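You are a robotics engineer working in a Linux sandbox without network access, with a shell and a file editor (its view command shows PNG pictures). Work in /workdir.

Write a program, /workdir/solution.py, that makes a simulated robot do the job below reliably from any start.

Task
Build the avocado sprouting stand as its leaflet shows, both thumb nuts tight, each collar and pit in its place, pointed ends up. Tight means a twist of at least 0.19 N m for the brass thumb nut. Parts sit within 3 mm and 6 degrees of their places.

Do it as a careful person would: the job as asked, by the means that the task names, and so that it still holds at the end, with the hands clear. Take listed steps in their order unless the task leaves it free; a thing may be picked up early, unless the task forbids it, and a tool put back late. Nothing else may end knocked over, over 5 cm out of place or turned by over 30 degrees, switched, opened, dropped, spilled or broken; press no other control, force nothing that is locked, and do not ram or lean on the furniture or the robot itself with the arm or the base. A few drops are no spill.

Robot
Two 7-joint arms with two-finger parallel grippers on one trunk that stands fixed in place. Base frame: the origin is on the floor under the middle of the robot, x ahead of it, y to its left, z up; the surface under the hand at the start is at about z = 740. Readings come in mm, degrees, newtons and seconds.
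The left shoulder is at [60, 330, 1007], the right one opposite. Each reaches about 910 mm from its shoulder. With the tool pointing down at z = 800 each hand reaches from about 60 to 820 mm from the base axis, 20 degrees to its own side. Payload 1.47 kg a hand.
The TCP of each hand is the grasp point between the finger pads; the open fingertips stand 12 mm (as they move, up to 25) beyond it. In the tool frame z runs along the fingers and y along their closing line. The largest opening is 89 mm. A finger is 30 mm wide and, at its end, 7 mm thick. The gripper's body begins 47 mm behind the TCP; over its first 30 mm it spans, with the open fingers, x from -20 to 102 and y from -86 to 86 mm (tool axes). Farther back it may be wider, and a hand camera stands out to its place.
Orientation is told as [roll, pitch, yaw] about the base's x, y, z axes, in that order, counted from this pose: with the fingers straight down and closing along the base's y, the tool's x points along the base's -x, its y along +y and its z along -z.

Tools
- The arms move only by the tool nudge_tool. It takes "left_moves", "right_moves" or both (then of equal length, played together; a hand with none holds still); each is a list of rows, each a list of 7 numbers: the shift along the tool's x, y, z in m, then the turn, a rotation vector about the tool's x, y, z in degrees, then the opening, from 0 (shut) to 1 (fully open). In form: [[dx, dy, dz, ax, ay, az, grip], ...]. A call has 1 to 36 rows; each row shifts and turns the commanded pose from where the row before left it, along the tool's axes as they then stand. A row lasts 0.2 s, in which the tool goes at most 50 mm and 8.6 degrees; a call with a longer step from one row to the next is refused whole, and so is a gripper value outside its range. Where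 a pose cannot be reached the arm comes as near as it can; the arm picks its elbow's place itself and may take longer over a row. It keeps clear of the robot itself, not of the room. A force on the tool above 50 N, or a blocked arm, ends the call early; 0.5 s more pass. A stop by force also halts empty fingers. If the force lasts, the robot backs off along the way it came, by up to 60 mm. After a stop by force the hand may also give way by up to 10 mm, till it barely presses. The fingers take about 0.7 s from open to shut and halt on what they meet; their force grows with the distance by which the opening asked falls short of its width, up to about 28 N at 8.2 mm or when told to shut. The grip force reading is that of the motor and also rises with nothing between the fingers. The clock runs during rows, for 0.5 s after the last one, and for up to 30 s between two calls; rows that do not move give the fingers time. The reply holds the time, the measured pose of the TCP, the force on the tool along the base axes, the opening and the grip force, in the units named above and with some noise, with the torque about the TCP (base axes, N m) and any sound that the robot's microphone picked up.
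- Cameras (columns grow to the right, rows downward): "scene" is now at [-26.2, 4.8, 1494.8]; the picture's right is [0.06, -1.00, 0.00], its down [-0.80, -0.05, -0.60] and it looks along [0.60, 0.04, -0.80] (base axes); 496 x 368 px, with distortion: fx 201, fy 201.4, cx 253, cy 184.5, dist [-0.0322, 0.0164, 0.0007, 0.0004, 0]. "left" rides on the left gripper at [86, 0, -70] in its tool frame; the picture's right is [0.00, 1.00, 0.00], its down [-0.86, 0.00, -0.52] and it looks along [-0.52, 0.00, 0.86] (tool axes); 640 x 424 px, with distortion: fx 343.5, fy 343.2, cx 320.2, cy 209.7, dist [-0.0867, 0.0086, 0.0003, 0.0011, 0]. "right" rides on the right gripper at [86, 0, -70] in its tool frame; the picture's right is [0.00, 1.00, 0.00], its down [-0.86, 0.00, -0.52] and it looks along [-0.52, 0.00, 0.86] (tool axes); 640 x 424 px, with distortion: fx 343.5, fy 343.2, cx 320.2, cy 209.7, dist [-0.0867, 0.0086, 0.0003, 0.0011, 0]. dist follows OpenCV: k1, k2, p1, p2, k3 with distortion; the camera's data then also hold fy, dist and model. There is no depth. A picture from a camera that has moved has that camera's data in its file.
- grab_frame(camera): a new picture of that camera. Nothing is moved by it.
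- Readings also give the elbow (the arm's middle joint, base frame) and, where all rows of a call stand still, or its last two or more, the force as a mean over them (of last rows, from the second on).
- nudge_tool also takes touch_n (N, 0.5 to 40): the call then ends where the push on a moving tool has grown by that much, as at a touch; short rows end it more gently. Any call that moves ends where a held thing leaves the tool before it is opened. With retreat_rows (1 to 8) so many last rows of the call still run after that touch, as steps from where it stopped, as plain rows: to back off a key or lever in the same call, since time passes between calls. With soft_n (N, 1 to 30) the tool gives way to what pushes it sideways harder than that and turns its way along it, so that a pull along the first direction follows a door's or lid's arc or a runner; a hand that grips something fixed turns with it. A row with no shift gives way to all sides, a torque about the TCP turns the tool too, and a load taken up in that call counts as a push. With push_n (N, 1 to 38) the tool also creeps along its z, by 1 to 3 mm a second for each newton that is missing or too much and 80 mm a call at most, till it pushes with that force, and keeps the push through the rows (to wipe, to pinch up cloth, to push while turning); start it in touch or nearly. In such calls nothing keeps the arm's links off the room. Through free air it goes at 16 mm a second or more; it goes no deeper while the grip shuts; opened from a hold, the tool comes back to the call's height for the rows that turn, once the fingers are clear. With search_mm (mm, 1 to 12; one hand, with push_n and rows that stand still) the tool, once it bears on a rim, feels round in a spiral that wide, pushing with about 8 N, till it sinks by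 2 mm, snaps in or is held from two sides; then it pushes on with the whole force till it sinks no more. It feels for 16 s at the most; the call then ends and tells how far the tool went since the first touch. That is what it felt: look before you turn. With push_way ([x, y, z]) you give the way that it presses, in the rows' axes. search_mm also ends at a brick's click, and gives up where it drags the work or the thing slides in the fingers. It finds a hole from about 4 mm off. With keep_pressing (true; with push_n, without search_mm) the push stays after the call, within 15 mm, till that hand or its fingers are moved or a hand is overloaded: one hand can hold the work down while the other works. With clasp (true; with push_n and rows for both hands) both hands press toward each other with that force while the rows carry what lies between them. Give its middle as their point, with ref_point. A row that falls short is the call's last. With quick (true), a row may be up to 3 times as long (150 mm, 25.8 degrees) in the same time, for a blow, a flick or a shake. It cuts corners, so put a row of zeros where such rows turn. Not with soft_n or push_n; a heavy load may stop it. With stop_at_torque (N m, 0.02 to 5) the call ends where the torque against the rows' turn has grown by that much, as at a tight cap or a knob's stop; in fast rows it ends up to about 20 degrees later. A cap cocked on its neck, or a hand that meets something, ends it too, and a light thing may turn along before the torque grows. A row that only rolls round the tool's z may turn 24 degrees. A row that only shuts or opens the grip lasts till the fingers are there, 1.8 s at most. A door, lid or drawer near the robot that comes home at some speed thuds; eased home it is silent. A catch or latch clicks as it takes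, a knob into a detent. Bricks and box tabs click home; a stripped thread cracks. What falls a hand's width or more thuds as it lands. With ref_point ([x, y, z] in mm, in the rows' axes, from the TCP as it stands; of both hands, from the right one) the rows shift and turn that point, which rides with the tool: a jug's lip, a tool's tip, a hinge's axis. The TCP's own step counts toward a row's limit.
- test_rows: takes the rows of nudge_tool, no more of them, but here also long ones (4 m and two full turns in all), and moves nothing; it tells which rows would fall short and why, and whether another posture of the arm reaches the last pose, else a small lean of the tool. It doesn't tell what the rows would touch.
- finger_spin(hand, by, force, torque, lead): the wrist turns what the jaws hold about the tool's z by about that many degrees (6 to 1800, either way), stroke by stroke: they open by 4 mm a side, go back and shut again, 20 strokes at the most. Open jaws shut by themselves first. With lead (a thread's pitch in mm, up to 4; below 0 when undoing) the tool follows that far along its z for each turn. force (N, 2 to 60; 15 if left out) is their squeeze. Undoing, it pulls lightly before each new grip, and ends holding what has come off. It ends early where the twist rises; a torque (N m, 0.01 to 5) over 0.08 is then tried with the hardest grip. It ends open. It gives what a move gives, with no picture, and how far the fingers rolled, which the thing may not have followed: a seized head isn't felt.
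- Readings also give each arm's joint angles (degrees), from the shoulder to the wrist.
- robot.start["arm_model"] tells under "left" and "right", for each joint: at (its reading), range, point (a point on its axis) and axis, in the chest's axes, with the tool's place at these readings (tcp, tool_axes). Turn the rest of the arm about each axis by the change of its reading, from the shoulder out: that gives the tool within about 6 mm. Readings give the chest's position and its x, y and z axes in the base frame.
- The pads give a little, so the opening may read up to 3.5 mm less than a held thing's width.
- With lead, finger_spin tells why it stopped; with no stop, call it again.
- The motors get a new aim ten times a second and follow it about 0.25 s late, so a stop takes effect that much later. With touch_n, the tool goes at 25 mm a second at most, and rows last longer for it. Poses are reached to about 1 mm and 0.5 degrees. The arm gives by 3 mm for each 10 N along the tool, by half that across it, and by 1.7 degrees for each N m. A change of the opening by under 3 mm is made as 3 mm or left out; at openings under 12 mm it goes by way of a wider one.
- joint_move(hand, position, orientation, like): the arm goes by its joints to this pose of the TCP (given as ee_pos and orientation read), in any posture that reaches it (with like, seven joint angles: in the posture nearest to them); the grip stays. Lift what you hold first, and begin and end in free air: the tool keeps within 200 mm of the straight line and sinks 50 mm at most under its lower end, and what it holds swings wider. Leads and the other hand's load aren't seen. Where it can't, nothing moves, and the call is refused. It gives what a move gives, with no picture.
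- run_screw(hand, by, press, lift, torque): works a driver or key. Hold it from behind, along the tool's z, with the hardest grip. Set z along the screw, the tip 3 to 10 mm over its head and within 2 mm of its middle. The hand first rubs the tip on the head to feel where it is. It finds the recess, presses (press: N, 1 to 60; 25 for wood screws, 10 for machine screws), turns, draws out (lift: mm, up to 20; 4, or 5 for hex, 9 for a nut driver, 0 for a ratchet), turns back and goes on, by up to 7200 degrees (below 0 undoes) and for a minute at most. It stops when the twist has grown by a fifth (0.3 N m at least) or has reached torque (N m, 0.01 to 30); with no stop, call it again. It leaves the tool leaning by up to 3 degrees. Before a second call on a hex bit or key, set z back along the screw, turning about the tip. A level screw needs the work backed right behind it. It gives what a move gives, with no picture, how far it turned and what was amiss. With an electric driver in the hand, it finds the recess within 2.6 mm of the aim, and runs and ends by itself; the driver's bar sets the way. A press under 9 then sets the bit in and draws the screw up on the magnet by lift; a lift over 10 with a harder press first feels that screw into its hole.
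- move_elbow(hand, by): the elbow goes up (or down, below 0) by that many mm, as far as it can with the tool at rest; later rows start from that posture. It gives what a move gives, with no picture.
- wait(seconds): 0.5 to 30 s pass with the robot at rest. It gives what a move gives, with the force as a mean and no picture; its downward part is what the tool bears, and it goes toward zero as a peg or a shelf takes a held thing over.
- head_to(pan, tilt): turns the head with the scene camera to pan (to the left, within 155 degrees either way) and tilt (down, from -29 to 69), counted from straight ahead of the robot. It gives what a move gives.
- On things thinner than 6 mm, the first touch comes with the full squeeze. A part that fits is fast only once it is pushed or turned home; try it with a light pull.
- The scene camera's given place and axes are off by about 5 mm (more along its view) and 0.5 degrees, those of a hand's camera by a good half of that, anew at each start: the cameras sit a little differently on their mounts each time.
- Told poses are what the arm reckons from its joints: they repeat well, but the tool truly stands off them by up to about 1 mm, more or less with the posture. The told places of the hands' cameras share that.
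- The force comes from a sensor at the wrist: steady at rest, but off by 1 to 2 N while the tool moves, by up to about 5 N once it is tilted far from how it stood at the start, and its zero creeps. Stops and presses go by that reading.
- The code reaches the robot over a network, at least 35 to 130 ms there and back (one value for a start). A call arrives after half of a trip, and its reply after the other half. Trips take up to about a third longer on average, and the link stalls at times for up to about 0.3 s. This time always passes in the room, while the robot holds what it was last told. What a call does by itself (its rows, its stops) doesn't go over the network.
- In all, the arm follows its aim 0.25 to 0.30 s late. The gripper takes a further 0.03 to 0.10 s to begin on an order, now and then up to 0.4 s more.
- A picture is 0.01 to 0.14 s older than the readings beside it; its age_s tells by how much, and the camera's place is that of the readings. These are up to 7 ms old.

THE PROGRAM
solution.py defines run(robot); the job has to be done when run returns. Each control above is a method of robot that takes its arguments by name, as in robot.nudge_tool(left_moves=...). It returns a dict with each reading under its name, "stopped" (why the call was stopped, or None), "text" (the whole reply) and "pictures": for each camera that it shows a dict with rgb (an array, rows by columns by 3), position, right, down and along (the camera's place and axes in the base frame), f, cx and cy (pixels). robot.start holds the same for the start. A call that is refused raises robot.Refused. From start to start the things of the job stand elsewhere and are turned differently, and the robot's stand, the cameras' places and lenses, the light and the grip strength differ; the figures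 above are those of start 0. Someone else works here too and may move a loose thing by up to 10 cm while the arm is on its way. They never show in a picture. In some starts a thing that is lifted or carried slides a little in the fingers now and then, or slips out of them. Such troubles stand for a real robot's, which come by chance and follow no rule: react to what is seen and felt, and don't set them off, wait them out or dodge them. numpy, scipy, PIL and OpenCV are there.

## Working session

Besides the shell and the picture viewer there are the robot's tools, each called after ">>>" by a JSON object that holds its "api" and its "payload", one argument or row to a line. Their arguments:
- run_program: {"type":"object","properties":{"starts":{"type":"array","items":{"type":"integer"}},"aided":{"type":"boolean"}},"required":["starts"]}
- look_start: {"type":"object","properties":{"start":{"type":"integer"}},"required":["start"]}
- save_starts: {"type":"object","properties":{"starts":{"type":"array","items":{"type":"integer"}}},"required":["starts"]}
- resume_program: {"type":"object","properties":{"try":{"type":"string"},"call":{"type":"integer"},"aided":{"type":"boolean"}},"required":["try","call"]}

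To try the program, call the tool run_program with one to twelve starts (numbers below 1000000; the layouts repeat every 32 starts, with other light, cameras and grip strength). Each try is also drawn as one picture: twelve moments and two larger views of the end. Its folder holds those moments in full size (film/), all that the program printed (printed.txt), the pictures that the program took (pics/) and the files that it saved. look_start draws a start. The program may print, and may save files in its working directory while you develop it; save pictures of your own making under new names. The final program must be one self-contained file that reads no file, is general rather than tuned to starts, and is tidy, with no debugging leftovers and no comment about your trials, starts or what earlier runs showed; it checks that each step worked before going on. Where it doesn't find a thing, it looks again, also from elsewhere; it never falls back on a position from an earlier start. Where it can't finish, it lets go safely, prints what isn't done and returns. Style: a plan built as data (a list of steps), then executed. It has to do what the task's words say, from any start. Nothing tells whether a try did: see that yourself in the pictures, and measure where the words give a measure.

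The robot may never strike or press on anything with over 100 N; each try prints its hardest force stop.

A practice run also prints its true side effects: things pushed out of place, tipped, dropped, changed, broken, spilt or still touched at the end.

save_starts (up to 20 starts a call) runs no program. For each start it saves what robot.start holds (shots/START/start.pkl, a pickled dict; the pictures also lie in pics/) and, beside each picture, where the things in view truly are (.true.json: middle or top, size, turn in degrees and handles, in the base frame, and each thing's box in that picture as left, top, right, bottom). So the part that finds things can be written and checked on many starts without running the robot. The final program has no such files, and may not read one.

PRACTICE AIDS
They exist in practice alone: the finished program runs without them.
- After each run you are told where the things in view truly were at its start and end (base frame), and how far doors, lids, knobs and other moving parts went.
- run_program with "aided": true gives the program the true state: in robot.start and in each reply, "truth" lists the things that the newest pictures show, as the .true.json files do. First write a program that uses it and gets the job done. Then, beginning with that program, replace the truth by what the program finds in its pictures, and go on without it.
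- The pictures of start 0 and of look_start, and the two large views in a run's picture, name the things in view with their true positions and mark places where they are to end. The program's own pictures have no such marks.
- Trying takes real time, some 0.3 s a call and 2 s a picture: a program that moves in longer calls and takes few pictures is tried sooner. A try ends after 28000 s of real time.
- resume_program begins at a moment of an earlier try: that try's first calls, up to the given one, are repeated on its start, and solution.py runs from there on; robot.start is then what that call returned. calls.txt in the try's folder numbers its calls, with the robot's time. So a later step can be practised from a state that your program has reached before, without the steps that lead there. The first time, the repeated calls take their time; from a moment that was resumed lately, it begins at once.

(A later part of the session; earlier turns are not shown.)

```bash
cd /workdir && cat src/40_finding* src/50_hand*
```

```text
# ---------------------------------------------------------------- finding things

BOARD_YAWS = np.arange(0, 180, 4)
SEEN = 0.9


def second(pair):
    return pair[1]


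def best_of(fits, least):
    """A list with the best pose, if its merit is enough."""
    return [pose for pose, merit in sorted(fits, key=second)[-1:] if merit > least]


class Views:
    """A set of pictures, laid out over a stretch of the table to find things in."""

    CELL = 3.0

    def __init__(self, pictures, xs=(250, 1010), ys=(-600, 660), screens=()):
        self.pictures, self.screens = pictures, screens
        self.masks = [picture.clear.copy() for picture in pictures]
        self.spots = np.stack(np.meshgrid(np.arange(*xs, self.CELL), np.arange(*ys, self.CELL), indexing="ij"), -1)
        self.allowed = np.ones(self.spots.shape[:2], bool)

    def table_top(self):
        """The corners of the table's top, which is the widest grey stretch in view."""
        total, weight = self.level("table", TABLE)
        labels, _ = ndimage.label(ndimage.binary_opening(total > 0.6 * weight + 0.1, iterations=4))
        widest = labels == np.bincount(labels[labels > 0], minlength=2).argmax()
        if widest.sum() < 1000:
            raise Trouble("the table's top is not in view")
        return cv2.convexHull(self.spots[widest].astype(np.float32))[:, 0]

    def clutter(self):
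        """The spots on the table where something stands that has not been hidden as known."""
        total, weight = self.level("table", TABLE)
        return self.spots[ndimage.binary_opening(self.allowed & (weight > 0.9) & (total < 0.3 * weight), iterations=5)]

    def keep_within(self, corners, margin):
        along = unit(np.roll(corners, -1, 0) - corners)
        apart = self.spots[:, :, None] - corners
        self.allowed &= (along[:, 0] * apart[..., 1] - along[:, 1] * apart[..., 0]).min(2) > margin

    def keep_off(self, pose, xs, ys):
        x, y, _ = moved(inverse(pose), np.dstack([self.spots, np.full(self.spots.shape[:2], TABLE)])).transpose(2, 0, 1)
        self.allowed &= (x < xs[0]) | (x > xs[1]) | (y < ys[0]) | (y > ys[1])

    def hide(self, pieces):
        """Leave out what these pieces cover."""
        for picture, mask in zip(self.pictures, self.masks):
            mask[picture.cover(pieces, 2)] = 0

    def level(self, layer, z):
        """A layer's mean over the pictures as if all lay at height z, and where it is seen at all."""
        points = np.dstack([self.spots, np.full(self.spots.shape[:2], z)])
        total, count = np.zeros((2,) + points.shape[:2], np.float32)
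        for picture, mask in zip(self.pictures, self.masks):
            pixels = picture.pixels(points)
            seen = picture.sample(mask, pixels)
            total += seen * picture.sample(picture.layer(layer), pixels)
            count += seen
        weight = np.minimum(count, 2)
        return total / np.maximum(count, 1e-3) * weight, weight

    def fill(self, level, halves, yaw, band):
        """At each spot the layer's mean within a disc or rectangle there, or else in a band around it."""
        halves = np.atleast_1d(halves)
        steps = np.arange(-int(np.linalg.norm(halves + 10) / self.CELL), int(np.linalg.norm(halves + 10) / self.CELL) + 1)
        q = np.abs(np.dstack(np.meshgrid(steps, steps, indexing="ij")) * self.CELL @ rotation((0, 0, yaw))[:2, :2])
        beyond = np.linalg.norm(q, axis=2) - halves[0] if len(halves) == 1 else (q - halves).max(2)
        kernel = ((beyond > 3) & (beyond < 10) if band else beyond < -2).astype(np.float32)
        total, weight = (cv2.filter2D(part, -1, kernel / kernel.sum(), borderType=cv2.BORDER_CONSTANT) for part in level)
        return (total + 0.1 * band) / (weight + 0.2)

    def guesses(self, layer, slices, foot, count, yaws=(0,)):
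        """The likeliest places of a thing with these level cuts that rests at this height, each as (score, pose)."""
        levels = [self.level(layer, foot + z) for z, _ in slices]
        scores = np.array([np.min([self.fill(level, halves, yaw, False) for level, (_, halves) in zip(levels, slices)], 0)
                           - self.fill(levels[-1], slices[-1][1], yaw, True) for yaw in yaws])
        best, turn = scores.max(0) * self.allowed, scores.argmax(0)
        found = []
        while len(found) < count and best.max() > 0.15:
            at = np.unravel_index(best.argmax(), best.shape)
            found.append((float(best[at]), flat(*self.spots[at], foot, yaws[turn[at]])))
            best[np.linalg.norm(self.spots - self.spots[at], axis=2) < max(1.6 * np.min(slices[0][1]), 0.5 * np.max(slices[0][1]))] = 0
        return found

    def mean(self, layer, points):
        """A layer's mean at each point over the pictures that show it."""
        pixels = [picture.pixels(points) for picture in self.pictures]
        seen = np.array([p.sample(mask, at) for p, mask, at in zip(self.pictures, self.masks, pixels)])
        values = np.array([p.sample(p.layer(layer), at) for p, at in zip(self.pictures, pixels)])
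        return (seen * values).sum(0) / (seen.sum(0) + 0.2)

    def unscreened(self, edge_sets, picture, pose):
        """A thing's edges, but for those that other things screen from the camera."""
        points = moved(pose, np.vstack([edges.points for edges in edge_sets]))
        sight = (points + np.arange(8, 260, 5.0)[:, None, None] * unit(picture.eye - points)).reshape(-1, 3)
        x, y, z = np.ascontiguousarray(sight.T)
        free = np.ones(len(sight), bool)
        for thing in self.screens:
            for solid, (low, high) in zip(thing.kind.solids, thing.bounds()):
                near = (x > low[0] - 2) & (x < high[0] + 2) & (y > low[1] - 2) & (y < high[1] + 2) & (z < high[2] + 2)
                if near.any():
                    free[near] &= solid.distances(sight[near], thing.pose) > 2
        free = free.reshape(-1, max(len(points), 1)).all(0)[:len(points)]
        ends = np.cumsum([len(edges.points) for edges in edge_sets])
        return [edges.where(keep) for edges, keep in zip(edge_sets, np.split(free, ends))]

    def fitting(self, kind, edges_of, pose, spread):
        """A fit of a thing near a pose, in the nearest pictures that show it; spread is in the robot's axes."""
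        middle = moved(pose, (0, 0, kind.middle))

        def place(x):
            trial = frame(middle) @ offset(x) @ frame(-middle) @ pose
            return trial if kind.sides else frame(trial[:3, 3], swing(pose[:3, 2], trial[:3, 2]) @ pose[:3, :3])

        showing = [i for i, p in enumerate(self.pictures) if p.sample(p.clear, p.pixels(moved(pose, kind.cloud))).mean() > 0.1]
        showing = sorted(showing or [0], key=lambda i: np.linalg.norm(self.pictures[i].eye - middle))[:5]
        return Fit([self.pictures[i] for i in showing], lambda picture, at: self.unscreened(edges_of(picture, at), picture, at),
                   place, spread, [self.masks[i] for i in showing])

    def fit(self, kind, pose, spread=(10, 10, 0.3, 0.01, 0.01, 10), reaches=(8, 4, 2)):
        """Fit a thing's outline near a pose. Gives the pose and the share of edges that agree."""
        fit = self.fitting(kind, kind.outline, pose, spread).follow(reaches)
        return fit.pose, fit.agreement

    def measure(self, kind, pose, spread):
        """Like fit, but finely, by all of the thing's edges."""
        fit = self.fitting(kind, kind.all_edges, pose, spread).pin_down()
        return fit.pose, fit.agreement

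    def study(self, kind, pose, spread):
        """First fit, then measure. Gives the pose and its merit, which reaches SEEN if the thing is there."""
        rough, by_colour = self.fit(kind, pose, spread, (12, 6, 3, 2))
        pose, by_edges = self.measure(kind, rough if by_colour > 0.3 else pose, np.minimum(spread, 1.5))
        return pose, by_edges + (by_colour if by_colour > 0.12 else 0.0)

    def as_supposed(self, kind, pose):
        """Study a thing with its height and lean as supposed, unless it clearly looks otherwise."""
        tight, free = (self.study(kind, pose, spread) for spread in ((3, 3, 0.02, 0.02, 0.02, 4), (5, 5, 6, 8, 8, 8)))
        return free if free[1] > tight[1] + 0.1 else tight

    def find(self, kind, foot=TABLE, count=1, yaws=(0,), least=0.24, **fitting):
        """The poses of up to so many upright things of a kind, as far as their outlines bear them out."""
        fits = []
        for score, guess in self.guesses(kind.layer, kind.slices, foot, count + 3, yaws):
            turns = (0, 30, 60) if kind.sides == 4 else (0,)
            pose, agreement = max((self.fit(kind, guess @ flat(0, 0, 0, yaw), **fitting) for yaw in turns), key=second)
            fits.append((pose, score * math.sqrt(agreement)))
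        found = []
        for pose, merit in sorted(fits, key=second, reverse=True):
            if merit > least and all(gap(pose, other) > kind.width - 4 for other in found):
                found.append(pose)
        return found[:count]

    def facing(self, kind, pose):
        """A board's pose, turned end for end if its stake hole lies on the other side."""

        def contrast(trial):
            hole, around = (self.mean("dark", moved(trial, ring(radius, kind.height, STAKE_SPOT, 12))) for radius in (2, 6.5))
            return np.abs(hole - np.median(around)).mean()

        return max((pose, pose @ flat(0, 0, 0, 180)), key=contrast)

    def find_leaflet(self):
        return self.find(LEAFLET, yaws=np.arange(-110, -69, 2), spread=(30, 30, 0.3, 0.01, 0.01, 10), reaches=(24, 12, 6, 3), least=0.1)

    def find_base(self):
        return [self.facing(BASE, pose) for pose in self.find(BASE, yaws=BOARD_YAWS, spread=(10, 10, 1, 0.01, 0.01, 10))]

    def find_rail(self):
        """The rail may lie aslant on other things."""
        fits = [self.fit(RAIL, guess @ frame(turn=rotation((roll, 0, 0))), (10, 10, 10, 10, 10, 10), (12, 6, 3, 2))
                for _, guess in self.guesses(RAIL.layer, RAIL.slices, TABLE + 10, 2, BOARD_YAWS) for roll in (0, -20, 20)]
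        return [self.facing(RAIL, pose) for pose in best_of(fits, 0.4)]

    def find_rack(self):
        """The rack is told by the pits and the stake that stand in it."""
        pits = self.find(PITS["bare"], TABLE + RACK_SEATS["bare"][2], 3)
        guesses = [flat(*pit[:2, 3], TABLE, heading(other[:3, 3] - pit[:3, 3])) @ frame((-RACK_SEATS["bare"][0], 0, 0))
                   for pit in pits for other in pits if 50 < gap(pit, other) < 70]
        fits = [self.fit(RACK, guess) for guess in guesses]
        for _, guess in () if best_of(fits, 0.3) else self.guesses(RACK.layer, RACK.slices, TABLE, 3, BOARD_YAWS):
            pose, agreement = self.fit(RACK, guess, reaches=(16, 8, 4, 2))
            ways = pose, pose @ flat(0, 0, 0, 180)
            fits.append((max(ways, key=lambda way: self.fit(STAKE, way @ frame(RACK_SEATS["stake"]))[1]), agreement))
        return best_of(fits, 0.3)

    def lying_poses(self, kind, foot=TABLE):
        """Where a part may be lying on its side, each as (pose, merit); a pit's shoot and root tell which way it points."""
        pit = kind.layer == "pit"
        halves = 16 if pit else (np.ptp(kind.pieces[0][0][:, 2]) / 2, max(kind.width / 2, 4.5))
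        fits = []
        for score, guess in self.guesses(kind.layer, [(kind.width / 2, halves)], foot, 3, (0,) if pit else BOARD_YAWS):
            yaws = range(0, 360, 45) if pit else (0, 180)
            if len(kind.solids) > 3:
                belly = moved(guess, (0, 0, PIT_BELLY))
                root, stem = (np.linspace(*np.sort(solid.corners[[0, -1], 2]), 12)[2:, None] - PIT_BELLY for solid in kind.solids[3:5])
                yaws = [max(range(0, 360, 3), key=lambda yaw: 2 * self.mean("stem", belly + stem * compass(yaw)).sum()
                            + self.mean("root", belly + root * compass(yaw)).sum())]
            pose, agreement = max((self.fit(kind, guess @ flat(0, 0, 0, yaw) @ kind.lying(), (10, 10, 3, 8, 8, 8)) for yaw in yaws), key=second)
            fits.append((pose, score * agreement))
        return fits

    def which_way(self, kind, pose):
        """How much better a part's ends look at this pose than they would if it were reversed."""
        ends = moved(pose, [ring(2, z, count=6) for z in (0, kind.height)])
        if kind is NUT:
            up = [(picture.eye - ends[0, 0]) @ pose[:3, 2] > 0 for picture in self.pictures]
            holes = [np.mean(p.sample(p.layer("black"), p.pixels(ends[int(top)]))) for p, top in zip(self.pictures, up)]
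            return float(np.mean([(0.3 - hole) * (1 if top else -1) for hole, top in zip(holes, up)]))
        return 0.0

    def find_anyhow(self, kind, levels, supposed):
        """The best of all ways in which a part may have come to rest, on these levels or as supposed, as (pose, merit)."""
        poses = list(supposed)
        if kind is RAIL:
            poses += self.find_rail()
        for foot in () if kind is RAIL else levels:
            poses += best_of(self.lying_poses(kind, foot), 0.1)
            poses += self.find(kind, foot, least=0.15) if kind.stands or kind is POST else []
        fits = [(np.eye(4), 0.0)]
        for pose in poses:
            ways = [pose] if kind is RAIL or tilt(pose) < 45 < kind.height else [pose, kind.reversed(pose)]
            if len(ways) == 2 and tilt(pose) < 45:
                ways[1] = shifted(ways[1], (kind.height - 2 * kind.middle) * UP)
            ways = [self.study(kind, way, (3, 3, 0.3, 0.3, 0.3, 4)) for way in ways]
            fits.append(self.as_supposed(kind, max(ways, key=lambda way: way[1] + self.which_way(kind, way[0]))[0]))
        return max(fits, key=second)
# ---------------------------------------------------------------- one arm


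class Hand:
    """An arm with its gripper and camera."""

    def __init__(self, link, name, side):
        self.link, self.name, self.side = link, name, side
        self.shoulder = np.array([60.0, 330.0 * side, 1007.0])
        self.mount = np.zeros(9)
        self.rest = frame((412, 330 * side, 1046), tool_turn(180, 31))
        self.parking = frame((340, 470 * side, 1070), tool_turn(180 + 20 * side, 15))
        self.seats = []
        self.aim = self.pose
        self.asked = FULL_OPENING
        self.part = None
        self.hold = None
        self.first_sight = None
        self.origin = None
        self.strained = False
        self.way_out = None

    def reading(self, name):
        return self.link.reply[f"{self.name}_{name}"]

    @property
    def told(self):
        turn = Rotation.from_euler("xyz", self.reading("orientation"), degrees=True).as_matrix()
        return frame(self.reading("ee_pos"), turn @ TOOL_DOWN)

    @property
    def pose(self):
        return shifted(self.told, self.mount[6:])

    @property
    def opening(self):
        return float(self.reading("gripper_width"))

    @property
    def force(self):
        return np.array(self.reading("ft_force"), float)

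    @property
    def joints(self):
        return np.array(self.reading("joint angles"), float)

    def pad(self):
        """The middle between the pads in the tool's frame, with y across them and z as far down as may be."""
        down = unit(-self.pose[2, :3] * (1, 0, 1))
        return frame((0, 0, finger_reach(self.opening) - 10), np.array([np.cross((0, 1, 0), down), (0, 1, 0), down]).T)

    def cramped(self):
        """Whether the elbow has wandered so far that a joint may run out of travel."""
        return self.strained or bool((np.abs(self.joints[[0, 2, 4]]) > (100, 100, 60)).any())

    def wrist(self, tool):
        flange = tool[:3, 3] - WRIST_BACK * tool[:3, 2]
        inward = unit((self.shoulder - flange) * (1, 1, 0))
        lean = tool[:3, 2] - UP
        return flange + WRIST_ASIDE * (inward - lean * (inward @ tool[:3, 2]) / max(1 - tool[2, 2], 0.1))

    def spare_reach(self, tool):
        return ARM_SPAN - float(np.linalg.norm(self.wrist(tool) - self.shoulder))

    def bearing(self, tool):
        return heading(tool[:3, 3] - WRIST_BACK * tool[:3, 2] - self.shoulder)

    def twist(self, tool):
        """About where the last joint stands at this pose; it ends near 175 degrees either way."""
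        return wrap(tool_angles(tool[:3, :3])[0] - self.bearing(tool) - 180)

    def within_reach(self, tool, spare=8.0):
        """The pose, drawn toward the shoulder as far as the arm's length demands."""
        for _ in range(4):
            lack = spare - self.spare_reach(tool)
            if lack <= 0.2:
                break
            tool = shifted(tool, 1.05 * lack * unit((self.shoulder - self.wrist(tool)) * (1, 1, 0)))
        return tool

    def clear_of_shoulder(self, tool):
        outward = (tool[:3, 3] - WRIST_BACK * tool[:3, 2] - self.shoulder) * (1, 1, 0)
        return shifted(tool, max(0.0, 240 - np.linalg.norm(outward)) * unit(outward))

    def leg(self, start, end, stride):
        """Like line, but drawn in wherever the wrist would swing out of the arm's reach."""
        spare = min(15.0, self.spare_reach(start), self.spare_reach(end))
        return [self.within_reach(pose, spare) for pose in self.line(start, end, stride)]

    def through(self, corners):
        legs = [self.leg(a, b, 42.0) for a, b in zip(corners, corners[1:]) if np.abs(a - b).max() > 1e-3]
        return sum(legs, []) or corners[-1:]

    def line(self, start, end, stride=45.0, count=None):
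        """Poses from start to end, turning the way that the last joint allows."""
        a, b = tool_angles(start[:3, :3]), tool_angles(end[:3, :3])
        around = self.twist(end) - self.twist(start) + wrap(self.bearing(end) - self.bearing(start))
        b[0] = a[0] + (wrap(b[0] - a[0]) if abs(wrap(b[0] - a[0])) < 20 else around)
        shift = end[:3, 3] - start[:3, 3]
        count = count or math.ceil(max(1, np.linalg.norm(shift) / stride, np.linalg.norm(b - a) / 8))
        return [frame(start[:3, 3] + shift * k, tool_turn(*(a + (b - a) * k))) for k in np.arange(1, count + 1) / count]

    def rows(self, path, start=None):
        rows, last = [], self.aim if start is None else start
        grip = float(np.clip(self.asked / FULL_OPENING, 0, 1))
        for pose in path:
            step = inverse(last) @ pose
            count = math.ceil(max(np.linalg.norm(step[:3, 3]) / 49, np.linalg.norm(rotation_vector(step[:3, :3])) / 8.5, 0.5))
            for k in range(1, count + 1):
                nearer = pose if k == count else last @ frame(step[:3, 3] / (count - k + 1),
                                                              rotation(rotation_vector(step[:3, :3]) / (count - k + 1)))
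                piece = inverse(last) @ nearer
                rows.append([*map(float, piece[:3, 3] / 1000), *map(float, rotation_vector(piece[:3, :3])), grip])
                last, step = nearer, inverse(nearer) @ pose
        return rows

    def play(self, path, **options):
        """Send the tool through the poses. Gives why it was stopped, or None."""
        rows = self.rows(path)
        for first in range(0, len(rows), 36):
            stopped = self.link.call("nudge_tool", **{f"{self.name}_moves": rows[first:first + 36]}, **options)["stopped"]
            if stopped:
                break
        way = unit((path[-1] - [self.aim, *path][-2])[:3, 3]) * bool(stopped)
        reached = shifted(path[-1], way * (way @ (self.pose - path[-1])[:3, 3]))
        miss = as_six(inverse(reached) @ self.pose)
        near = np.linalg.norm(miss[:3]) < 5 and np.linalg.norm(miss[3:]) < 2
        self.aim = reached @ offset(0.4 * miss) if near else self.pose
        return stopped

    def reset(self):
        """Go to the resting pose in a posture that leaves the wrist room to turn either way."""
        self.link.call("joint_move", hand=self.name, position=self.rest[:3, 3].tolist(), orientation=[0, 31, 180],
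                       like=[0, -50, 0, 155, 0, 44, 0])
        self.aim, self.strained = self.pose, False

    def move(self, goal, stride=45.0, **options):
        return self.play(self.line(self.aim, goal, stride), **options)

    def set_opening(self, width):
        self.asked = float(np.clip(width, 0, FULL_OPENING))
        self.link.call("nudge_tool", **{f"{self.name}_moves": self.rows([self.aim] * 2)})

    def picture(self):
        data = self.link.robot.grab_frame(camera=self.name)["pictures"][self.name]
        picture = Picture(data, self.mount, self.told, self.opening)
        self.seats.append(as_six(inverse(self.told) @ picture.told))
        picture.told_tool = picture.told @ inverse(offset(np.median(self.seats, 0)))
        if self.part:
            self.part.pose = picture.tool @ self.hold
        return picture


class Link:
    """The robot, with its latest readings."""

    def __init__(self, robot):
        self.robot = robot
        self.reply = robot.start

    def call(self, control, **arguments):
        try:
            self.reply = getattr(self.robot, control)(**arguments)
        except self.robot.Refused as refusal:
            raise Trouble(f"{control} was refused: {refusal}") from refusal
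        return self.reply
```

```bash
cd /workdir && cat src/60_scene*
```

```text
# ---------------------------------------------------------------- what stands where


class Thing:
    """Something on the table; a part has a goal in the base's frame once it is built in."""

    def __init__(self, kind, pose):
        self.kind, self.pose, self.home = kind, pose, pose
        self.goal = None
        self.doubtful = False
        self.bounded = None

    @property
    def movable(self):
        return self.goal is None and self.kind in STOCK

    def bounds(self):
        """The lowest and highest corner of a box around each of its solids."""
        if self.bounded is not self.pose:
            corners = [moved(self.pose, solid.corners) for solid in self.kind.solids]
            self.boxes, self.bounded = [(points.min(0), points.max(0)) for points in corners], self.pose
        return self.boxes


class Scene:
    def __init__(self, places=()):
        self.places = places
        self.things = []
        self.base = None
        self.table = None
        self.clutter = np.zeros((0, 2))

    def add(self, kind, pose):
        self.things.append(Thing(kind, pose))
        return self.things[-1]

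    def loose(self, kind):
        return [thing for thing in self.things if thing.kind is kind and thing.goal is None]

    def riders(self, board):
        """The things that are built into the base or stand in the rack."""
        if board is self.base:
            return [thing for thing in self.things if thing.goal is not None]
        return [thing for thing in self.things if thing is not board and board.kind is RACK
                and RACK.solids[0].distance(thing.pose[None, :3, 3], board.pose) < -2]

    def forget(self, part):
        """Drop a thing from the scene. With one that stands in the rack, the rack and all in it go: it may have been shifted."""
        loads = [[rack, *self.riders(rack)] for rack in self.loose(RACK)]
        for thing in next((load for load in loads if part in load), [part]):
            self.things.remove(thing)

    def carry(self, thing, pose):
        """Give a thing a new pose; all that rides on it goes along."""
        change = pose @ inverse(thing.pose)
        for rider in self.riders(thing):
            rider.pose = change @ rider.pose
        thing.pose = pose

    @contextlib.contextmanager
    def carried(self, board, pose):
        """The scene as it would be with a board at another pose."""
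        poses = {thing: thing.pose for thing in self.things}
        self.carry(board, pose)
        try:
            yield
        finally:
            for thing, before in poses.items():
                thing.pose = before

    def boards(self, part):
        """The boards near a part that can be slid away from it."""
        near = self.distances(moved(part.pose, [(0, 0, part.kind.middle)]), part, 110.0)
        return [thing for thing, distance in near.items() if thing.kind in (BASE, RACK) and 0 < distance < 110]

    @contextlib.contextmanager
    def filled(self, places):
        """The scene as it will be once these places are filled."""
        things, self.things = self.things, list(self.things)
        for place in places:
            for part in self.loose(place.kind)[:1]:
                self.things.remove(part)
            self.add(place.kind, self.base.pose @ place.goal).goal = place.goal
        try:
            yield
        finally:
            self.things = things

    def distances(self, points, without=None, within=25.0):
        """How far the points keep from each thing that is near them."""
        x, y, z = np.ascontiguousarray(points.T)
        least, most = points.min(0) - within, points.max(0) + within
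        result = {}
        for thing in self.things:
            for solid, (low, high) in zip(thing.kind.solids, thing.bounds()) if thing is not without else ():
                if (high > least).all() and (low < most).all():
                    near = ((z < high[2] + within) & (x > low[0] - within) & (x < high[0] + within)
                            & (y > low[1] - within) & (y < high[1] + within))
                    if near.any():
                        result[thing] = min(result.get(thing, within), solid.distance(points[near], thing.pose))
        return result

    def clearance(self, points, without=None):
        return min([points[:, 2].min() - TABLE, 25.0, *self.distances(points, without).values()])

    def inland(self, points):
        """How far the points keep from the table's edge."""
        return min(cv2.pointPolygonTest(self.table, tuple(map(float, point[:2])), True) for point in points)

    def neighbours(self, poses, without):
        """The loose parts near any of these poses, the nearest first."""
        near = self.distances(np.array([pose[:3, 3] + 30 * UP for pose in poses]), without, 130.0)
        return sorted((thing for thing, distance in near.items() if thing.movable and distance < 130), key=near.get)

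    def views(self, pictures, subject, reach=150):
        """The pictures, for finding a thing near where it is known to be."""
        own = (BASE, RAIL) if subject is self.base else ()
        screens = [thing for thing in self.things if thing is not subject and gap(thing.pose, subject.pose) < 400
                   and not (thing.kind in own and thing.goal is not None)]
        return Views(pictures, *[(middle - reach, middle + reach) for middle in subject.pose[:2, 3]], screens)

    def built(self, kind):
        return [thing for thing in self.things if thing.kind is kind and thing.goal is not None]

    def occupant(self, place):
        return next((thing for thing in self.things if thing.goal is place.goal), None)

    def search(self, views, kind, *supposed):
        """The likeliest pose of a part that may have fallen anywhere, also onto the stand or into it, as (pose, merit)."""
        seats = [self.base.pose @ place.goal for place in self.places if place.kind.layer == kind.layer and not self.occupant(place)]
        levels = (0, BASE_HEIGHT, RAIL_TOP)[:2 + len(self.built(RAIL))]
        for thing in self.things:
            misleading = thing.movable or thing.kind.layer in (kind.layer, "paper") or kind is STAKE
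            if misleading and not any(thing.pose is pose for pose in supposed):
                views.hide(thing.kind.shape(thing.pose))
        return views.find_anyhow(kind, TABLE + np.array(levels), [*supposed, *seats])

    def missing(self, kind):
        return STOCK.get(kind, 1) - sum(thing.kind is kind for thing in self.things)

    def incomplete(self):
        return any(self.missing(kind) > 0 for kind in STOCK)

    def chart(self, pictures):
        """The pictures, for finding things on the table's top in front of the leaflet."""
        views = Views(pictures)
        if self.base is None:
            self.table = views.table_top()
        views.keep_within(self.table, -15)
        for pose in views.find_leaflet() if self.missing(LEAFLET) else ():
            self.add(LEAFLET, pose)
        for leaflet in self.loose(LEAFLET):
            views.hide(LEAFLET.shape(leaflet.pose))
            views.keep_off(leaflet.pose, (-215, 215), (15, 400))
        return views

    def take_stock(self, pictures, mirages=None):
        """Find all that is not known yet. Gives the new parts.

        A later search, which is told what has proved false, also looks for parts that have fallen over.
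        """
        views, known = self.chart(pictures), len(self.things)
        for thing in self.things:
            if thing.kind is not REST:
                views.hide(thing.kind.shape(thing.pose))

        def note(kind, search):
            for pose in search(self.missing(kind)) if self.missing(kind) > 0 else ():
                if not any(other.kind is kind and gap(pose, other.pose) < 15 for other in mirages or ()):
                    self.add(kind, pose)
                    if kind is not RACK:
                        views.hide(kind.shape(pose))

        def in_rack(kind, seat):
            return best_of([Views(pictures).fit(kind, rack.pose @ frame(RACK_SEATS[seat])) for rack in self.loose(RACK)], 0.3)

        note(RAIL, lambda count: views.find_rail())
        note(POST, lambda count: views.find(POST, TABLE + HOLDER_FLOOR, count))
        posts = [post.pose for post in self.loose(POST)]
        if len(posts) == 2 and gap(*posts) < 65:
            note(HOLDER, lambda count: [flat(*(posts[0] + posts[1])[:2, 3] / 2, TABLE, heading(posts[1][:3, 3] - posts[0][:3, 3]))])
        note(RACK, lambda count: views.find_rack())
        for name in ("bare", "sprouted"):
            note(PITS[name], lambda count: in_rack(PITS[name], name))
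        note(STAKE, lambda count: in_rack(STAKE, "stake"))
        for rack in self.loose(RACK):
            views.hide(RACK.shape(rack.pose))
        note(PITS["leafy"], lambda count: best_of(views.lying_poses(PITS["leafy"]), 0.2))
        for kind in COLLARS.values():
            note(kind, lambda count: views.find(kind))
        note(NUT, lambda count: views.find(NUT, count=count))
        note(REST, lambda count: views.find(REST, yaws=BOARD_YAWS))
        note(VASE, lambda count: views.find(VASE, count=count))
        for kind in () if mirages is None else STOCK:
            note(kind, lambda count: best_of([self.search(self.chart(pictures), kind)], 0.6))
        for rest in self.loose(REST):
            views.hide(REST.shape(rest.pose))
        self.clutter = views.clutter()
        return [thing for thing in self.things[known:] if thing.movable]
```

```bash
cd /workdir && cat src/70_planning*
```

```text
# ---------------------------------------------------------------- planning


def grip_on(kind, pitch, along=0.0, lying=False):
    """The tool's pose in a part's frame when it holds the part with this pitch."""
    cos, sin = math.cos(math.radians(pitch)), abs(math.sin(math.radians(pitch)))
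    aside = -np.clip(pitch / 4, -7, 7) if kind.height < 30 else 0.0
    if lying:
        along += math.copysign(max(0.0, 10 * sin + 15 * cos + 0.5 - kind.width / 2), pitch)
    turn = tool_turn(0, pitch)
    return frame((along, 0, kind.low + 10 * cos + (15 - abs(aside)) * sin) - turn @ (aside, 0, finger_reach(kind.width) - 10), turn)


def pinch_on(kind, pitch, aside, inset, skew=0.0):
    """Like grip_on, with the part's middle this far from the pads' centre line and from their end."""
    turn = rotation((skew, 0, 0)) @ tool_turn(0, pitch)
    return frame((0, 0, kind.middle) - turn @ (aside, 0, finger_reach(kind.width) - 1.5 - inset), turn)


def either_way(sizes):
    return [value for size in sizes for value in sorted({size, -size}, reverse=True)]


def cheapest(options):
    return min(filter(None, options), key=lambda option: option.cost, default=None)


class Grip:
    """A way to hold a part: the tool's pose in the part's frame, the turns about its axis to try and a cost of its own."""

    def __init__(self, tool, turns, cost=0.0):
        self.tool, self.turns, self.cost = tool, turns, cost


@functools.lru_cache(maxsize=None)
def grips(kind, posture):
    """The grips on a part that stands (posture 0), lies (1) or is upside down (2)."""
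    if kind in (RAIL, RACK, BASE):
        return [Grip(flat(0, 0, higher, turn) @ grip_on(kind, pitch, along), (0,), abs(along) / 4 + 10 * higher)
                for higher in (0, 2) for along in either_way((0, 20, 39) if kind is RAIL else (0, 20, 40, 60, 80))
                for pitch in (0, 15, -15) for turn in (0, 180)]
    turns = range(0, 360, 90 if kind.sides else 10 if posture == 1 else 15)
    pitches = (60, 50, 70, 40, 80) if posture else (0, 10, 20, 30, 40)
    if kind.layer == "pit":
        pitches = (*pitches, 100, 110, 120, 130, 140, 150) if posture else (40, 50, 60, 70) if kind is PITS["leafy"] else pitches
        behind_leaves = (40, 50) if kind is PITS["leafy"] else ()
        return [Grip(pinch_on(kind, pitch, -np.sign(pitch * (90 - abs(pitch))) * (15 - inset), inset, skew), turns,
                     cost + abs(skew) + 40 * (pitch in behind_leaves))
                for inset, skews, cost in ((2.7, (0,), 0), (1.2, (0,), 20), (2.7, (15, 30), 10), (-0.3, (0,), 50))
                for skew in either_way(skews) if posture or not skew for pitch in either_way(pitches)]
    if posture and kind.height < 30:
        return [Grip(pinch_on(kind, pitch, aside, 3.0), turns, abs(aside)) for aside in either_way((0, 4, 8, 11))
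                for pitch in either_way((55, 60, 35, 30) if posture == 1 else (150, 145, 125, 120))]
    if kind is STAKE:
        pitches = (80, 70, 90) if posture else range(0, 71, 10)
    return [Grip(grip_on(kind, pitch, lying=posture > 0), turns) for pitch in either_way(pitches)]


class Stance:
    """One way for a hand to be at a part: the tool's pose, how wide the fingers are and which way they leave."""

    def __init__(self, cost, turn, tool, opening, way):
        self.cost, self.turn, self.tool, self.opening, self.way = cost, turn, tool, opening, way


class Move:
    """How one hand takes a part up and sets it down, in its place (final) or on the table."""

    def __init__(self, part, goal, hand, grip, pick, place):
        self.part, self.goal, self.hand, self.grip, self.pick, self.place = part, goal, hand, grip, pick, place
        self.cost = grip.cost + pick.cost + place.cost
        self.final = True


class Planner:
    EASY = 70.0
    HOPELESS = 170.0

    def __init__(self, scene, hands):
        self.scene, self.hands = scene, hands
        self.answers = {}

    def rise(self, part, pose):
        """How far a part has to go up from a pose to be free."""
        cloud = moved(pose, part.kind.core)
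        return next((z for z in range(10, 130, 4) if self.scene.clearance(cloud + z * UP, part) > 8), 130)

    def in_the_way(self, part, pose):
        """The loose parts that lie in or over a part's room at this pose."""
        cloud = moved(pose, part.kind.core) + np.arange(8, 90, 8)[:, None, None] * UP
        return [thing for thing, distance in self.scene.distances(cloud.reshape(-1, 3), part).items()
                if distance < -1 and thing.movable and thing.pose[2, 3] > pose[2, 3] - thing.kind.width
                and not (part.kind is RAIL and thing.kind in COLLARS.values())]

    def crowding(self, part, pose, tool, opening, way):
        """What it costs to bring the gripper this way to this pose and to close it there."""
        points = moved(tool, gripper_cloud(round(opening))) + np.array([0, 12, 30, 60])[:, None, None] * way
        room = [3 * (points[0, :, 2].min() - TABLE - 1)]
        if room[0] > 0.5:
            room += [distance - 2 * (thing.goal is None and distance < 12)
                     for thing, distance in self.scene.distances(points.reshape(-1, 3), part, 12.0).items()]
        if part.kind is PITS["leafy"]:
            room.append(part.kind.solids[-1].distance(points.reshape(-1, 3), pose))
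        if part.kind.height > 60:
            room.append(part.kind.solids[-1 - (part.kind is PITS["leafy"])].distance(
                points[:, -len(GRIPPER_BODY):].reshape(-1, 3), pose) + 4)
        if min(room) < 0.5 or self.scene.clearance(moved(tool, gripper_cloud(round(part.kind.width))), part) < -0.6:
            return math.inf
        return sum((12 - distance) ** 2 / 10 + 20 / distance - 20 / 12 for distance in room if distance < 12)

    def reachable(self, hand, pose, grip, rise):
        """The turns in which a hand can hold a part at this pose and lift it, each as (effort, turn, tool), the easiest first."""
        options = []
        for turn in grip.turns:
            tool = pose @ flat(0, 0, 0, turn) @ grip.tool
            slant = angle_between(tool[:3, 2], -UP)
            if slant < (82 if tool[2, 3] > TABLE + 150 else 72):
                spare, twist = hand.spare_reach(shifted(tool, rise * UP)), abs(hand.twist(tool))
                if spare > 4 and twist < (150 if slant < 25 else 110):
                    options.append(((slant / 12) ** 2 + (twist / 60) ** 2 + 60 / spare, turn, tool))
        return sorted(options, key=lambda option: option[0])

    def stance(self, hand, part, pose, grip, rise, limit):
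        """The best stance of a hand at a part in this pose that costs less than limit, or None."""
        question = hand, part, pose.tobytes(), grip, tuple(thing.pose.tobytes() for thing in self.scene.things if thing is not part)
        tried, best = self.answers.get(question, (0.0, None))
        if not best and limit > tried:
            bound = limit
            for effort, turn, tool in self.reachable(hand, pose, grip, rise):
                for room, narrowness in ((22, 0), (12, 3)):
                    opening = min(part.kind.width + room, FULL_OPENING)
                    for way in (UP, -tool[:3, 2])[:1 + (tool[2, 2] > -0.99)]:
                        if effort + narrowness < bound - 0.5:
                            cost = effort + narrowness + self.crowding(part, pose, tool, opening, way)
                            if cost < bound:
                                best, bound = Stance(cost, turn, tool, opening, way), cost
            self.answers[question] = limit, best
        return best if best and best.cost < limit else None

    def transfer(self, part, goal, upright_tool=False, limit=HOPELESS):
        """The best way to take a part from where it is to a goal with one hand, or None."""
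        if self.in_the_way(part, part.pose) or self.in_the_way(part, goal):
            return None
        rises = self.rise(part, part.pose), self.rise(part, goal)
        best = None
        for grip in grips(part.kind, round(tilt(part.pose) / 90)):
            usable = tilt(goal) > 45 or grip.tool[2, 2] < (-0.999 if upright_tool else -0.1) and abs(grip.tool[2, 1]) < 0.1
            for hand in self.hands if usable else ():
                pick = self.stance(hand, part, part.pose, grip, rises[0], limit - grip.cost)
                place = pick and self.stance(hand, part, goal, grip, rises[1], limit - grip.cost - pick.cost)
                if place:
                    best = Move(part, goal, hand, grip, pick, place)
                    limit = best.cost
        return best

    def hardship(self, part, limit=HOPELESS):
        """What it costs at the least to take a part up; the limit if that is not less."""
        rise = self.rise(part, part.pose)
        for grip in () if self.in_the_way(part, part.pose) else grips(part.kind, round(tilt(part.pose) / 90)):
            for hand in self.hands:
                stance = self.stance(hand, part, part.pose, grip, rise, limit - grip.cost)
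                limit = grip.cost + stance.cost if stance else limit
        return limit

    def can_be_taken(self, part, limit=HOPELESS):
        return self.hardship(part, limit) < limit

    def shove(self, board, measure, worth):
        """The slide of a board that brings a measure of hardship lowest, if that is under worth; or None."""
        start, load = board.pose, [board, *self.scene.riders(board)]
        cloud = moved(start, board.kind.solids[0].cloud(5))
        present = self.scene.distances(cloud, board)
        best = None
        for length, way in itertools.product((SHOVE / 2, SHOVE), range(0, 360, 30)):
            step = length * compass(way)
            goal = shifted(start, step)
            swept = self.scene.distances(np.vstack([cloud + step * share for share in (0.25, 0.5, 0.75, 1)]), board)
            if (gap(goal, board.home) < SHOVE + 1 and self.scene.inland(goal[None, :3, 3]) > 50
                    and all(room > min(present.get(thing, 4), 4) - 0.5 for thing, room in swept.items() if thing not in load)):
                with self.scene.carried(board, goal):
                    rest = measure(worth) + length / 4 + max(0.0, 150 - self.scene.inland(goal[None, :3, 3])) / 5
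                move = rest < worth and self.slide(board, goal)
                if move:
                    best, worth, move.final, move.cost = move, rest, False, move.cost + rest
        return best

    def slide(self, board, goal):
        """The best way to grip a board and slide it to a goal, or None."""
        best, limit = None, self.HOPELESS
        for grip in grips(board.kind, 0):
            for hand in self.hands:
                pick = self.stance(hand, board, board.pose, grip, 0, limit - grip.cost)
                with self.scene.carried(board, goal):
                    place = pick and self.stance(hand, board, goal, grip, 0, limit - grip.cost - pick.cost)
                if place:
                    best = Move(board, goal, hand, grip, pick, place)
                    limit = best.cost
        return best

    def free_spots(self, part, shun=()):
        """Poses on the open table, far from those to shun, where a part can be set down; the roomiest first."""
        poses = [flat(0, 0, 0, heading(part.pose[:, 0]))]
        if not part.kind.stands or tilt(part.pose) > 135:
            poses = [flat(0, 0, 0, yaw) @ part.kind.lying() for yaw in range(0, 360, 45)]
        lift = TURNING_ROOM if tilt(part.pose) > 45 and part.kind.height < 30 else 0.0
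        spots = []
        for x in range(360, 721, 40):
            for y in range(-400, 401, 40):
                bare = (np.linalg.norm(self.scene.clutter - (x, y), axis=1) > 90).all()
                for pose in poses if bare and all(gap(frame((x, y, 0)), other) > 150 for other in shun) else ():
                    pose = shifted(pose, (x, y, TABLE + lift))
                    cloud = moved(pose, part.kind.cloud)
                    room = min([self.scene.inland(cloud[::5]) - 30, 70, *self.scene.distances(cloud, part, 70.0).values()])
                    if room > 15:
                        spots.append((pose, room - math.hypot(x - 500, y) / 12))
        return [pose for pose, _ in sorted(spots, key=second, reverse=True)]

    def aside(self, part, onward, shun=(), limit=math.inf):
        """A move to a free spot on the table, with the cost of going on from there; None if that is not under the limit."""
        start, found, least = part.pose, [], self.hardship(part) + 20
        for spot in self.free_spots(part, shun)[:120] if least < min(limit, self.HOPELESS) else ():
            part.pose = spot
            rest = onward()
            part.pose = start
            move = rest is not None and self.transfer(part, spot, limit=min(limit - rest - 20, self.HOPELESS))
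            if move:
                move.final, move.cost = False, move.cost + rest + 20
            if move or rest is not None and least + rest > limit - 20:
                found.append(move)
            if len(found) > 5 or move and move.cost < self.EASY:
                break
        return cheapest(found)

    def unblocked(self, parts, own_move, places=(), depth=2):
        """The best move that one of these parts has or, if it has no good one, the move of a thing that is in its way."""
        best = cheapest(map(own_move, parts))
        for part in parts if depth and (not best or best.cost > 2 * self.EASY) else ():
            for other in self.scene.neighbours((part.pose, *places), part)[:4]:
                self.scene.things.remove(other)
                freed = own_move(part)
                self.scene.things.append(other)
                if freed and (not best or freed.cost + 40 < best.cost):
                    shun = part.pose, freed.goal, self.scene.base.pose
                    best = cheapest([best, self.unblocked([other], lambda thing: self.aside(thing, lambda: freed.cost, shun),
                                                          depth=0 if best else depth - 1)])
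            present = self.hardship(part)
            for board in self.scene.boards(part) if present > self.EASY and (not best or best.part is part) else ():
                best = self.shove(board, lambda limit: self.hardship(part, limit), present - 30) or best
        return best

    def next_move(self, parts, goal, upright_tool):
        """The move that best brings one of these parts nearer to the goal, straight or by way of the table."""

        def straight(part):
            move = self.transfer(part, goal, upright_tool)
            return move and move.cost

        def own_move(part):
            if tilt(part.pose) > 135:
                return self.aside(part, lambda: self.EASY / 2 if self.can_be_taken(part) else None)
            move = self.transfer(part, goal, upright_tool)
            if move and move.cost < self.EASY or self.in_the_way(part, goal):
                return move
            return self.aside(part, lambda: straight(part), limit=move.cost if move else math.inf) or move

        self.answers.clear()
        return cheapest(self.transfer(part, goal, upright_tool, self.EASY) for part in parts) or self.unblocked(parts, own_move, (goal,))

    def room_making(self, places):
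        """A move for a part that the growing stand would hem in, or None."""
        base = self.scene.base
        self.answers.clear()

        def remoteness(_):
            tools = [base.pose @ place.goal @ frame((0, 0, 30), TOOL_DOWN) for place in places if place.kind is NUT]
            return 4 * max(0.0, 40 - min(max(hand.spare_reach(tool) for hand in self.hands) for tool in tools))

        nearer = remoteness(0) > 120 and self.shove(base, remoteness, remoteness(0))
        if nearer:
            return nearer
        for part in [thing for thing in self.scene.things if thing.movable]:
            first = next(index for index, place in enumerate(places) if place.kind is part.kind)

            def onward():
                with self.scene.filled(places[:first]):
                    move = self.transfer(part, base.pose @ places[first].goal, part.kind is NUT)
                return move and move.cost

            cloud = moved(part.pose, part.kind.cloud)
            if BASE.solids[0].distance(cloud, base.pose) < 90:
                with self.scene.filled(places[:first]):
                    free = self.can_be_taken(part, self.EASY / 2) and STAND_ROOM.distance(cloud, base.pose) > 0
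                move = not free and self.unblocked([part], lambda thing: self.aside(thing, onward))
                if move:
                    return move
        return None

    def route(self, hand, goal):
        """Poses that take a hand, with what it holds, to a goal over all that is in the way."""
        cloud = gripper_cloud(round(max(hand.asked, hand.opening)))
        if hand.part:
            cloud = np.vstack([cloud, moved(hand.hold, hand.part.kind.cloud)])

        def clearance(pose):
            return self.scene.clearance(moved(pose, cloud), hand.part)

        start = hand.aim
        ends = [min(16.0, clearance(pose) - 1) for pose in (start, goal)]
        lowest = max(start[2, 3], goal[2, 3])
        best = None
        for height in np.arange(lowest, max(1200, lowest + 1), 25):
            above = [hand.within_reach(shifted(pose, (height - pose[2, 3]) * UP), 15 * (height > pose[2, 3])) for pose in (start, goal)]
            for retreat in (0, 120, -70):
                middle = shifted(hand.line(*above, count=2)[0], (-retreat, 0, 0))
                corners = [start, above[0], hand.within_reach(hand.clear_of_shoulder(middle), 15), above[1], goal]
                legs = [hand.leg(a, b, 15.0) for a, b in zip(corners, corners[1:])]
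                slack = math.inf
                for leg, need in zip(legs, (ends[0], 16.0, 16.0, ends[1])):
                    for pose in leg:
                        slack = min(slack, clearance(pose) - need)
                        if best and slack <= best[0]:
                            break
                if not best or slack > best[0]:
                    best = slack, corners
                if slack >= 0:
                    return hand.through(corners)
        if best[0] < -12:
            raise Trouble("there is no free way for the hand")
        return hand.through(best[1])
```

```bash
cd /workdir && cat src/75_looking*
```

```text
# ---------------------------------------------------------------- getting about and looking

SIDE_VIEWS = (-110, 110)


class Lookout:
    """Moves the hands over the table and keeps the scene up to date with their cameras."""

    def __init__(self, robot, places):
        self.link = Link(robot)
        self.hands = [Hand(self.link, "left", 1), Hand(self.link, "right", -1)]
        self.scene = Scene(places)
        self.planner = Planner(self.scene, self.hands)
        self.shifts = itertools.cycle(((-40, 60), (40, -50), (0, 0), (-90, -40), (20, 110)))

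    def lose(self, part, why):
        if part is self.scene.base:
            part.doubtful = True
        else:
            self.scene.forget(part)
        return Trouble(why)

    def check_grip(self, hand, stopped=None):
        if hand.part and (hand.opening < hand.asked + 2.5 or "left the tool" in (stopped or "")):
            part, hand.part, hand.way_out = hand.part, None, UP
            raise self.lose(part, "the part slipped out of the fingers")

    def travel(self, hand, goal):
        stopped = hand.play(self.planner.route(hand, goal))
        self.check_grip(hand, stopped)
        miss = as_six(inverse(goal) @ hand.pose)
        if stopped or np.linalg.norm(miss[:3]) > 6 or np.linalg.norm(miss[3:]) > 3:
            hand.strained = True
            raise Trouble(f"the {hand.name} hand did not get to its pose ({stopped or 'out of reach'})")

    def park(self, hand):
        if gap(hand.aim, hand.parking) > 20:
            self.travel(hand, hand.parking)

    def go(self, hand, goal):
        """Take a hand to a pose by a free way, with the other hand out of it."""
        self.park(self.hands[hand is self.hands[0]])
        if hand.cramped() and not hand.part:
            hand.play(self.planner.route(hand, hand.rest))
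            hand.reset()
        self.travel(hand, goal)

    def look_from(self, hand, tool):
        """A picture from this pose, or from as near as the arm and the things around allow."""
        hand.asked = FULL_OPENING
        tool = hand.within_reach(tool, 20)
        while self.scene.clearance(moved(tool, gripper_cloud(round(FULL_OPENING)))) < 18:
            tool = hand.within_reach(shifted(tool, 10 * UP), 20)
        self.go(hand, tool)
        return hand.picture()

    def look_around(self, hand, point, twists, pitch=0.0):
        """Pictures from several sides, with the fingers over a point."""
        ahead = heading(point - hand.shoulder) + 180
        twists = sorted(twists, reverse=hand.twist(hand.aim) > 0)
        return [self.look_from(hand, frame(point, tool_turn(ahead + twist, pitch))) for twist in twists]

    def nearer_hand(self, point):
        """The hand that is nearer to a point; one that is out of its parking place counts as a little nearer."""
        return min(self.hands, key=lambda hand: np.linalg.norm(point - hand.shoulder) - 40 * (gap(hand.aim, hand.parking) > 20))

    def look_over(self, part):
        """Pictures of a part from above and from several sides."""
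        cloud = moved(part.pose, part.kind.cloud)
        point = np.r_[cloud[:, :2].mean(0), cloud[:, 2].max() + 60]
        return self.look_around(self.nearer_hand(point), point, (-100, 0, 100))

    def look_aslant(self, pit):
        """Pictures of a seated pit from its sides, which show how it leans."""
        point = moved(pit.pose, (0, 0, PIT_BELLY)) + 50 * UP
        return self.look_around(self.nearer_hand(point), point, SIDE_VIEWS, -20)

    def overview(self, shift=(0, 0)):
        """Pictures straight down on the whole table."""
        turn = tool_turn(180, 31)
        return [self.look_from(hand, frame((x + shift[0], (y + shift[1]) * hand.side, 1150) - turn @ CAMERA_SEAT, turn))
                for hand in self.hands for x, y in ((450, 330), (740, 330), (690, 50), (450, 50))]

    def find_base(self):
        """Look over the table, from other places each time, till the stand's base shows. Gives its pose and the pictures."""
        for shift in ((0, 0), *itertools.islice(self.shifts, 3)):
            pictures = self.overview(shift)
            for pose in self.scene.chart(pictures).find_base():
                return flat(*pose[:2, 3], TABLE, heading(pose[:, 0])), pictures
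        raise Trouble("the stand's base is not in sight")

    def survey(self):
        """Find the stand's base, calibrate the cameras on it and find the parts."""
        for hand in self.hands:
            hand.set_opening(FULL_OPENING)
            hand.reset()
        base, pictures = self.find_base()
        around = [picture for hand in self.hands[::-1]
                  for picture in self.look_around(hand, np.r_[base[:2, 3], 985], (-135, -45, 45, 135))]
        base, agreement = calibrate(around + pictures[2:4] + pictures[6:8], [hand.mount for hand in self.hands], base)
        if agreement < 0.5:
            raise Trouble("the cameras' views of the base do not agree")
        for hand in self.hands:
            hand.aim = hand.pose
        for picture in pictures:
            picture.cache.pop("clear", None)
        self.scene.base = self.scene.add(BASE, Views(pictures + around).facing(BASE, base))
        self.scene.take_stock(pictures + around)

    def look_for(self, kind):
        """Look over the table again if any part is missing, and go on from other places till one of this kind is found."""
        mirages = []
        for part in [thing for thing in self.scene.things if thing.doubtful]:
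            self.examine(part)
        for _ in range(4):
            if self.scene.incomplete():
                found = self.scene.take_stock(self.overview(next(self.shifts)), mirages)
                mirages += [part for part in found if not self.examine(part)]
            if self.scene.loose(kind):
                return
        raise Trouble("the part is nowhere in sight")

    def examine(self, part):
        """Find out from close by how a part lies that may have fallen or rolled; forget it if it isn't there."""
        pose, merit = self.scene.search(self.scene.views(self.look_over(part), part), part.kind, part.pose)
        if merit < SEEN:
            self.scene.things.remove(part)
        else:
            part.pose, part.doubtful = pose, False
        return merit >= SEEN

    def look_at(self, hand, part):
        """Measure a loose part from where the hand is. Gives how far it is from where it was thought to be, or None if unseen."""
        kind = part.kind
        leeway = 0.02 if kind is not RAIL and tilt(part.pose) < 2 else 1.5 if kind is RAIL or kind.layer == "pit" else 0.4
        pose, merit = self.scene.views([hand.picture()], part).study(kind, part.pose, (6, 6, leeway, leeway, leeway, 4))
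        if merit < SEEN:
            return None
        before = part.pose
        self.scene.carry(part, pose)
        return float(np.linalg.norm(moved(pose, (0, 0, kind.middle)) - moved(before, (0, 0, kind.middle))))

    def measure_stand(self, pictures):
        """Take a new measure of the stand. Gives whether the pictures show it near where it was."""
        base = self.scene.base
        kind = STAND if self.scene.built(RAIL) else BASE
        pose, agreement = self.scene.views(pictures, base).measure(kind, base.pose, (2, 2, 0.01, 0.01, 0.01, 0.8))
        if agreement > 0.5:
            self.scene.carry(base, pose)
        return agreement > 0.5

    def find_stand(self):
        """Look for the stand after it has been shifted."""
        base = self.scene.base
        if not self.measure_stand(self.look_over(base)):
            pose, _ = self.find_base()
            self.scene.carry(base, max((pose, pose @ flat(0, 0, 0, 180)), key=lambda trial: trial[:3, 0] @ base.pose[:3, 0]))
            if not self.measure_stand(self.look_over(base)):
                raise Trouble("the stand is not in sight")

    def measure_collar(self, pit_place, pictures):
        """The seat that a pit's collar offers, as the pictures show it."""
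        collar = min((thing for thing in self.scene.things if thing.kind in COLLARS.values()),
                     key=lambda thing: gap(thing.pose, self.scene.base.pose @ pit_place))
        upright = flat(*collar.pose[:2, 3], TABLE + COLLAR_Z)
        pose, agreement = self.scene.views(pictures, collar).measure(collar.kind, upright, (1.5, 1.5, 0.02, 0.02, 0.02, 1))
        if agreement > 0.4:
            collar.pose = pose
        return frame((*collar.pose[:2, 3], TABLE + PIT_Z), self.scene.base.pose[:3, :3])

    def sits_right(self, part, pictures, lean):
        """Whether the pictures show a built-in part in its place. Its pose is noted if they show it at all."""
        self.measure_stand(pictures)
        views, middle = self.scene.views(pictures, part), (0, 0, part.kind.middle)
        goal = self.measure_collar(part.goal, pictures) if part.kind.layer == "pit" else self.scene.base.pose @ part.goal
        supposed = frame(goal[:3, 3], swing(part.pose[:3, 2], UP) @ part.pose[:3, :3])
        if part.kind.layer == "pit":
            pose, merit = views.study(part.kind, supposed, (1, 1, 1, 8, 8, 8))
        else:
            pose, merit = views.as_supposed(part.kind, supposed)
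        part.pose = pose if merit >= SEEN else part.pose
        return merit >= SEEN and np.linalg.norm(moved(pose, middle) - moved(goal, middle)) < 3 and tilt(pose) < lean

    def confirm(self, part, lean, hand=None):
        """Make sure that a part sits in its place, at first from where a hand is; if it doesn't, it counts as loose again."""
        pit = part.kind.layer == "pit"
        if hand and not pit and self.sits_right(part, [hand.picture()], lean):
            return
        if self.sits_right(part, self.look_aslant(part) if pit else self.look_over(part), lean):
            return
        part.goal, part.doubtful = None, not pit or gap(part.pose, self.scene.base.pose @ part.goal) > 3 or tilt(part.pose) < lean
        raise Trouble("the part does not sit right")
```

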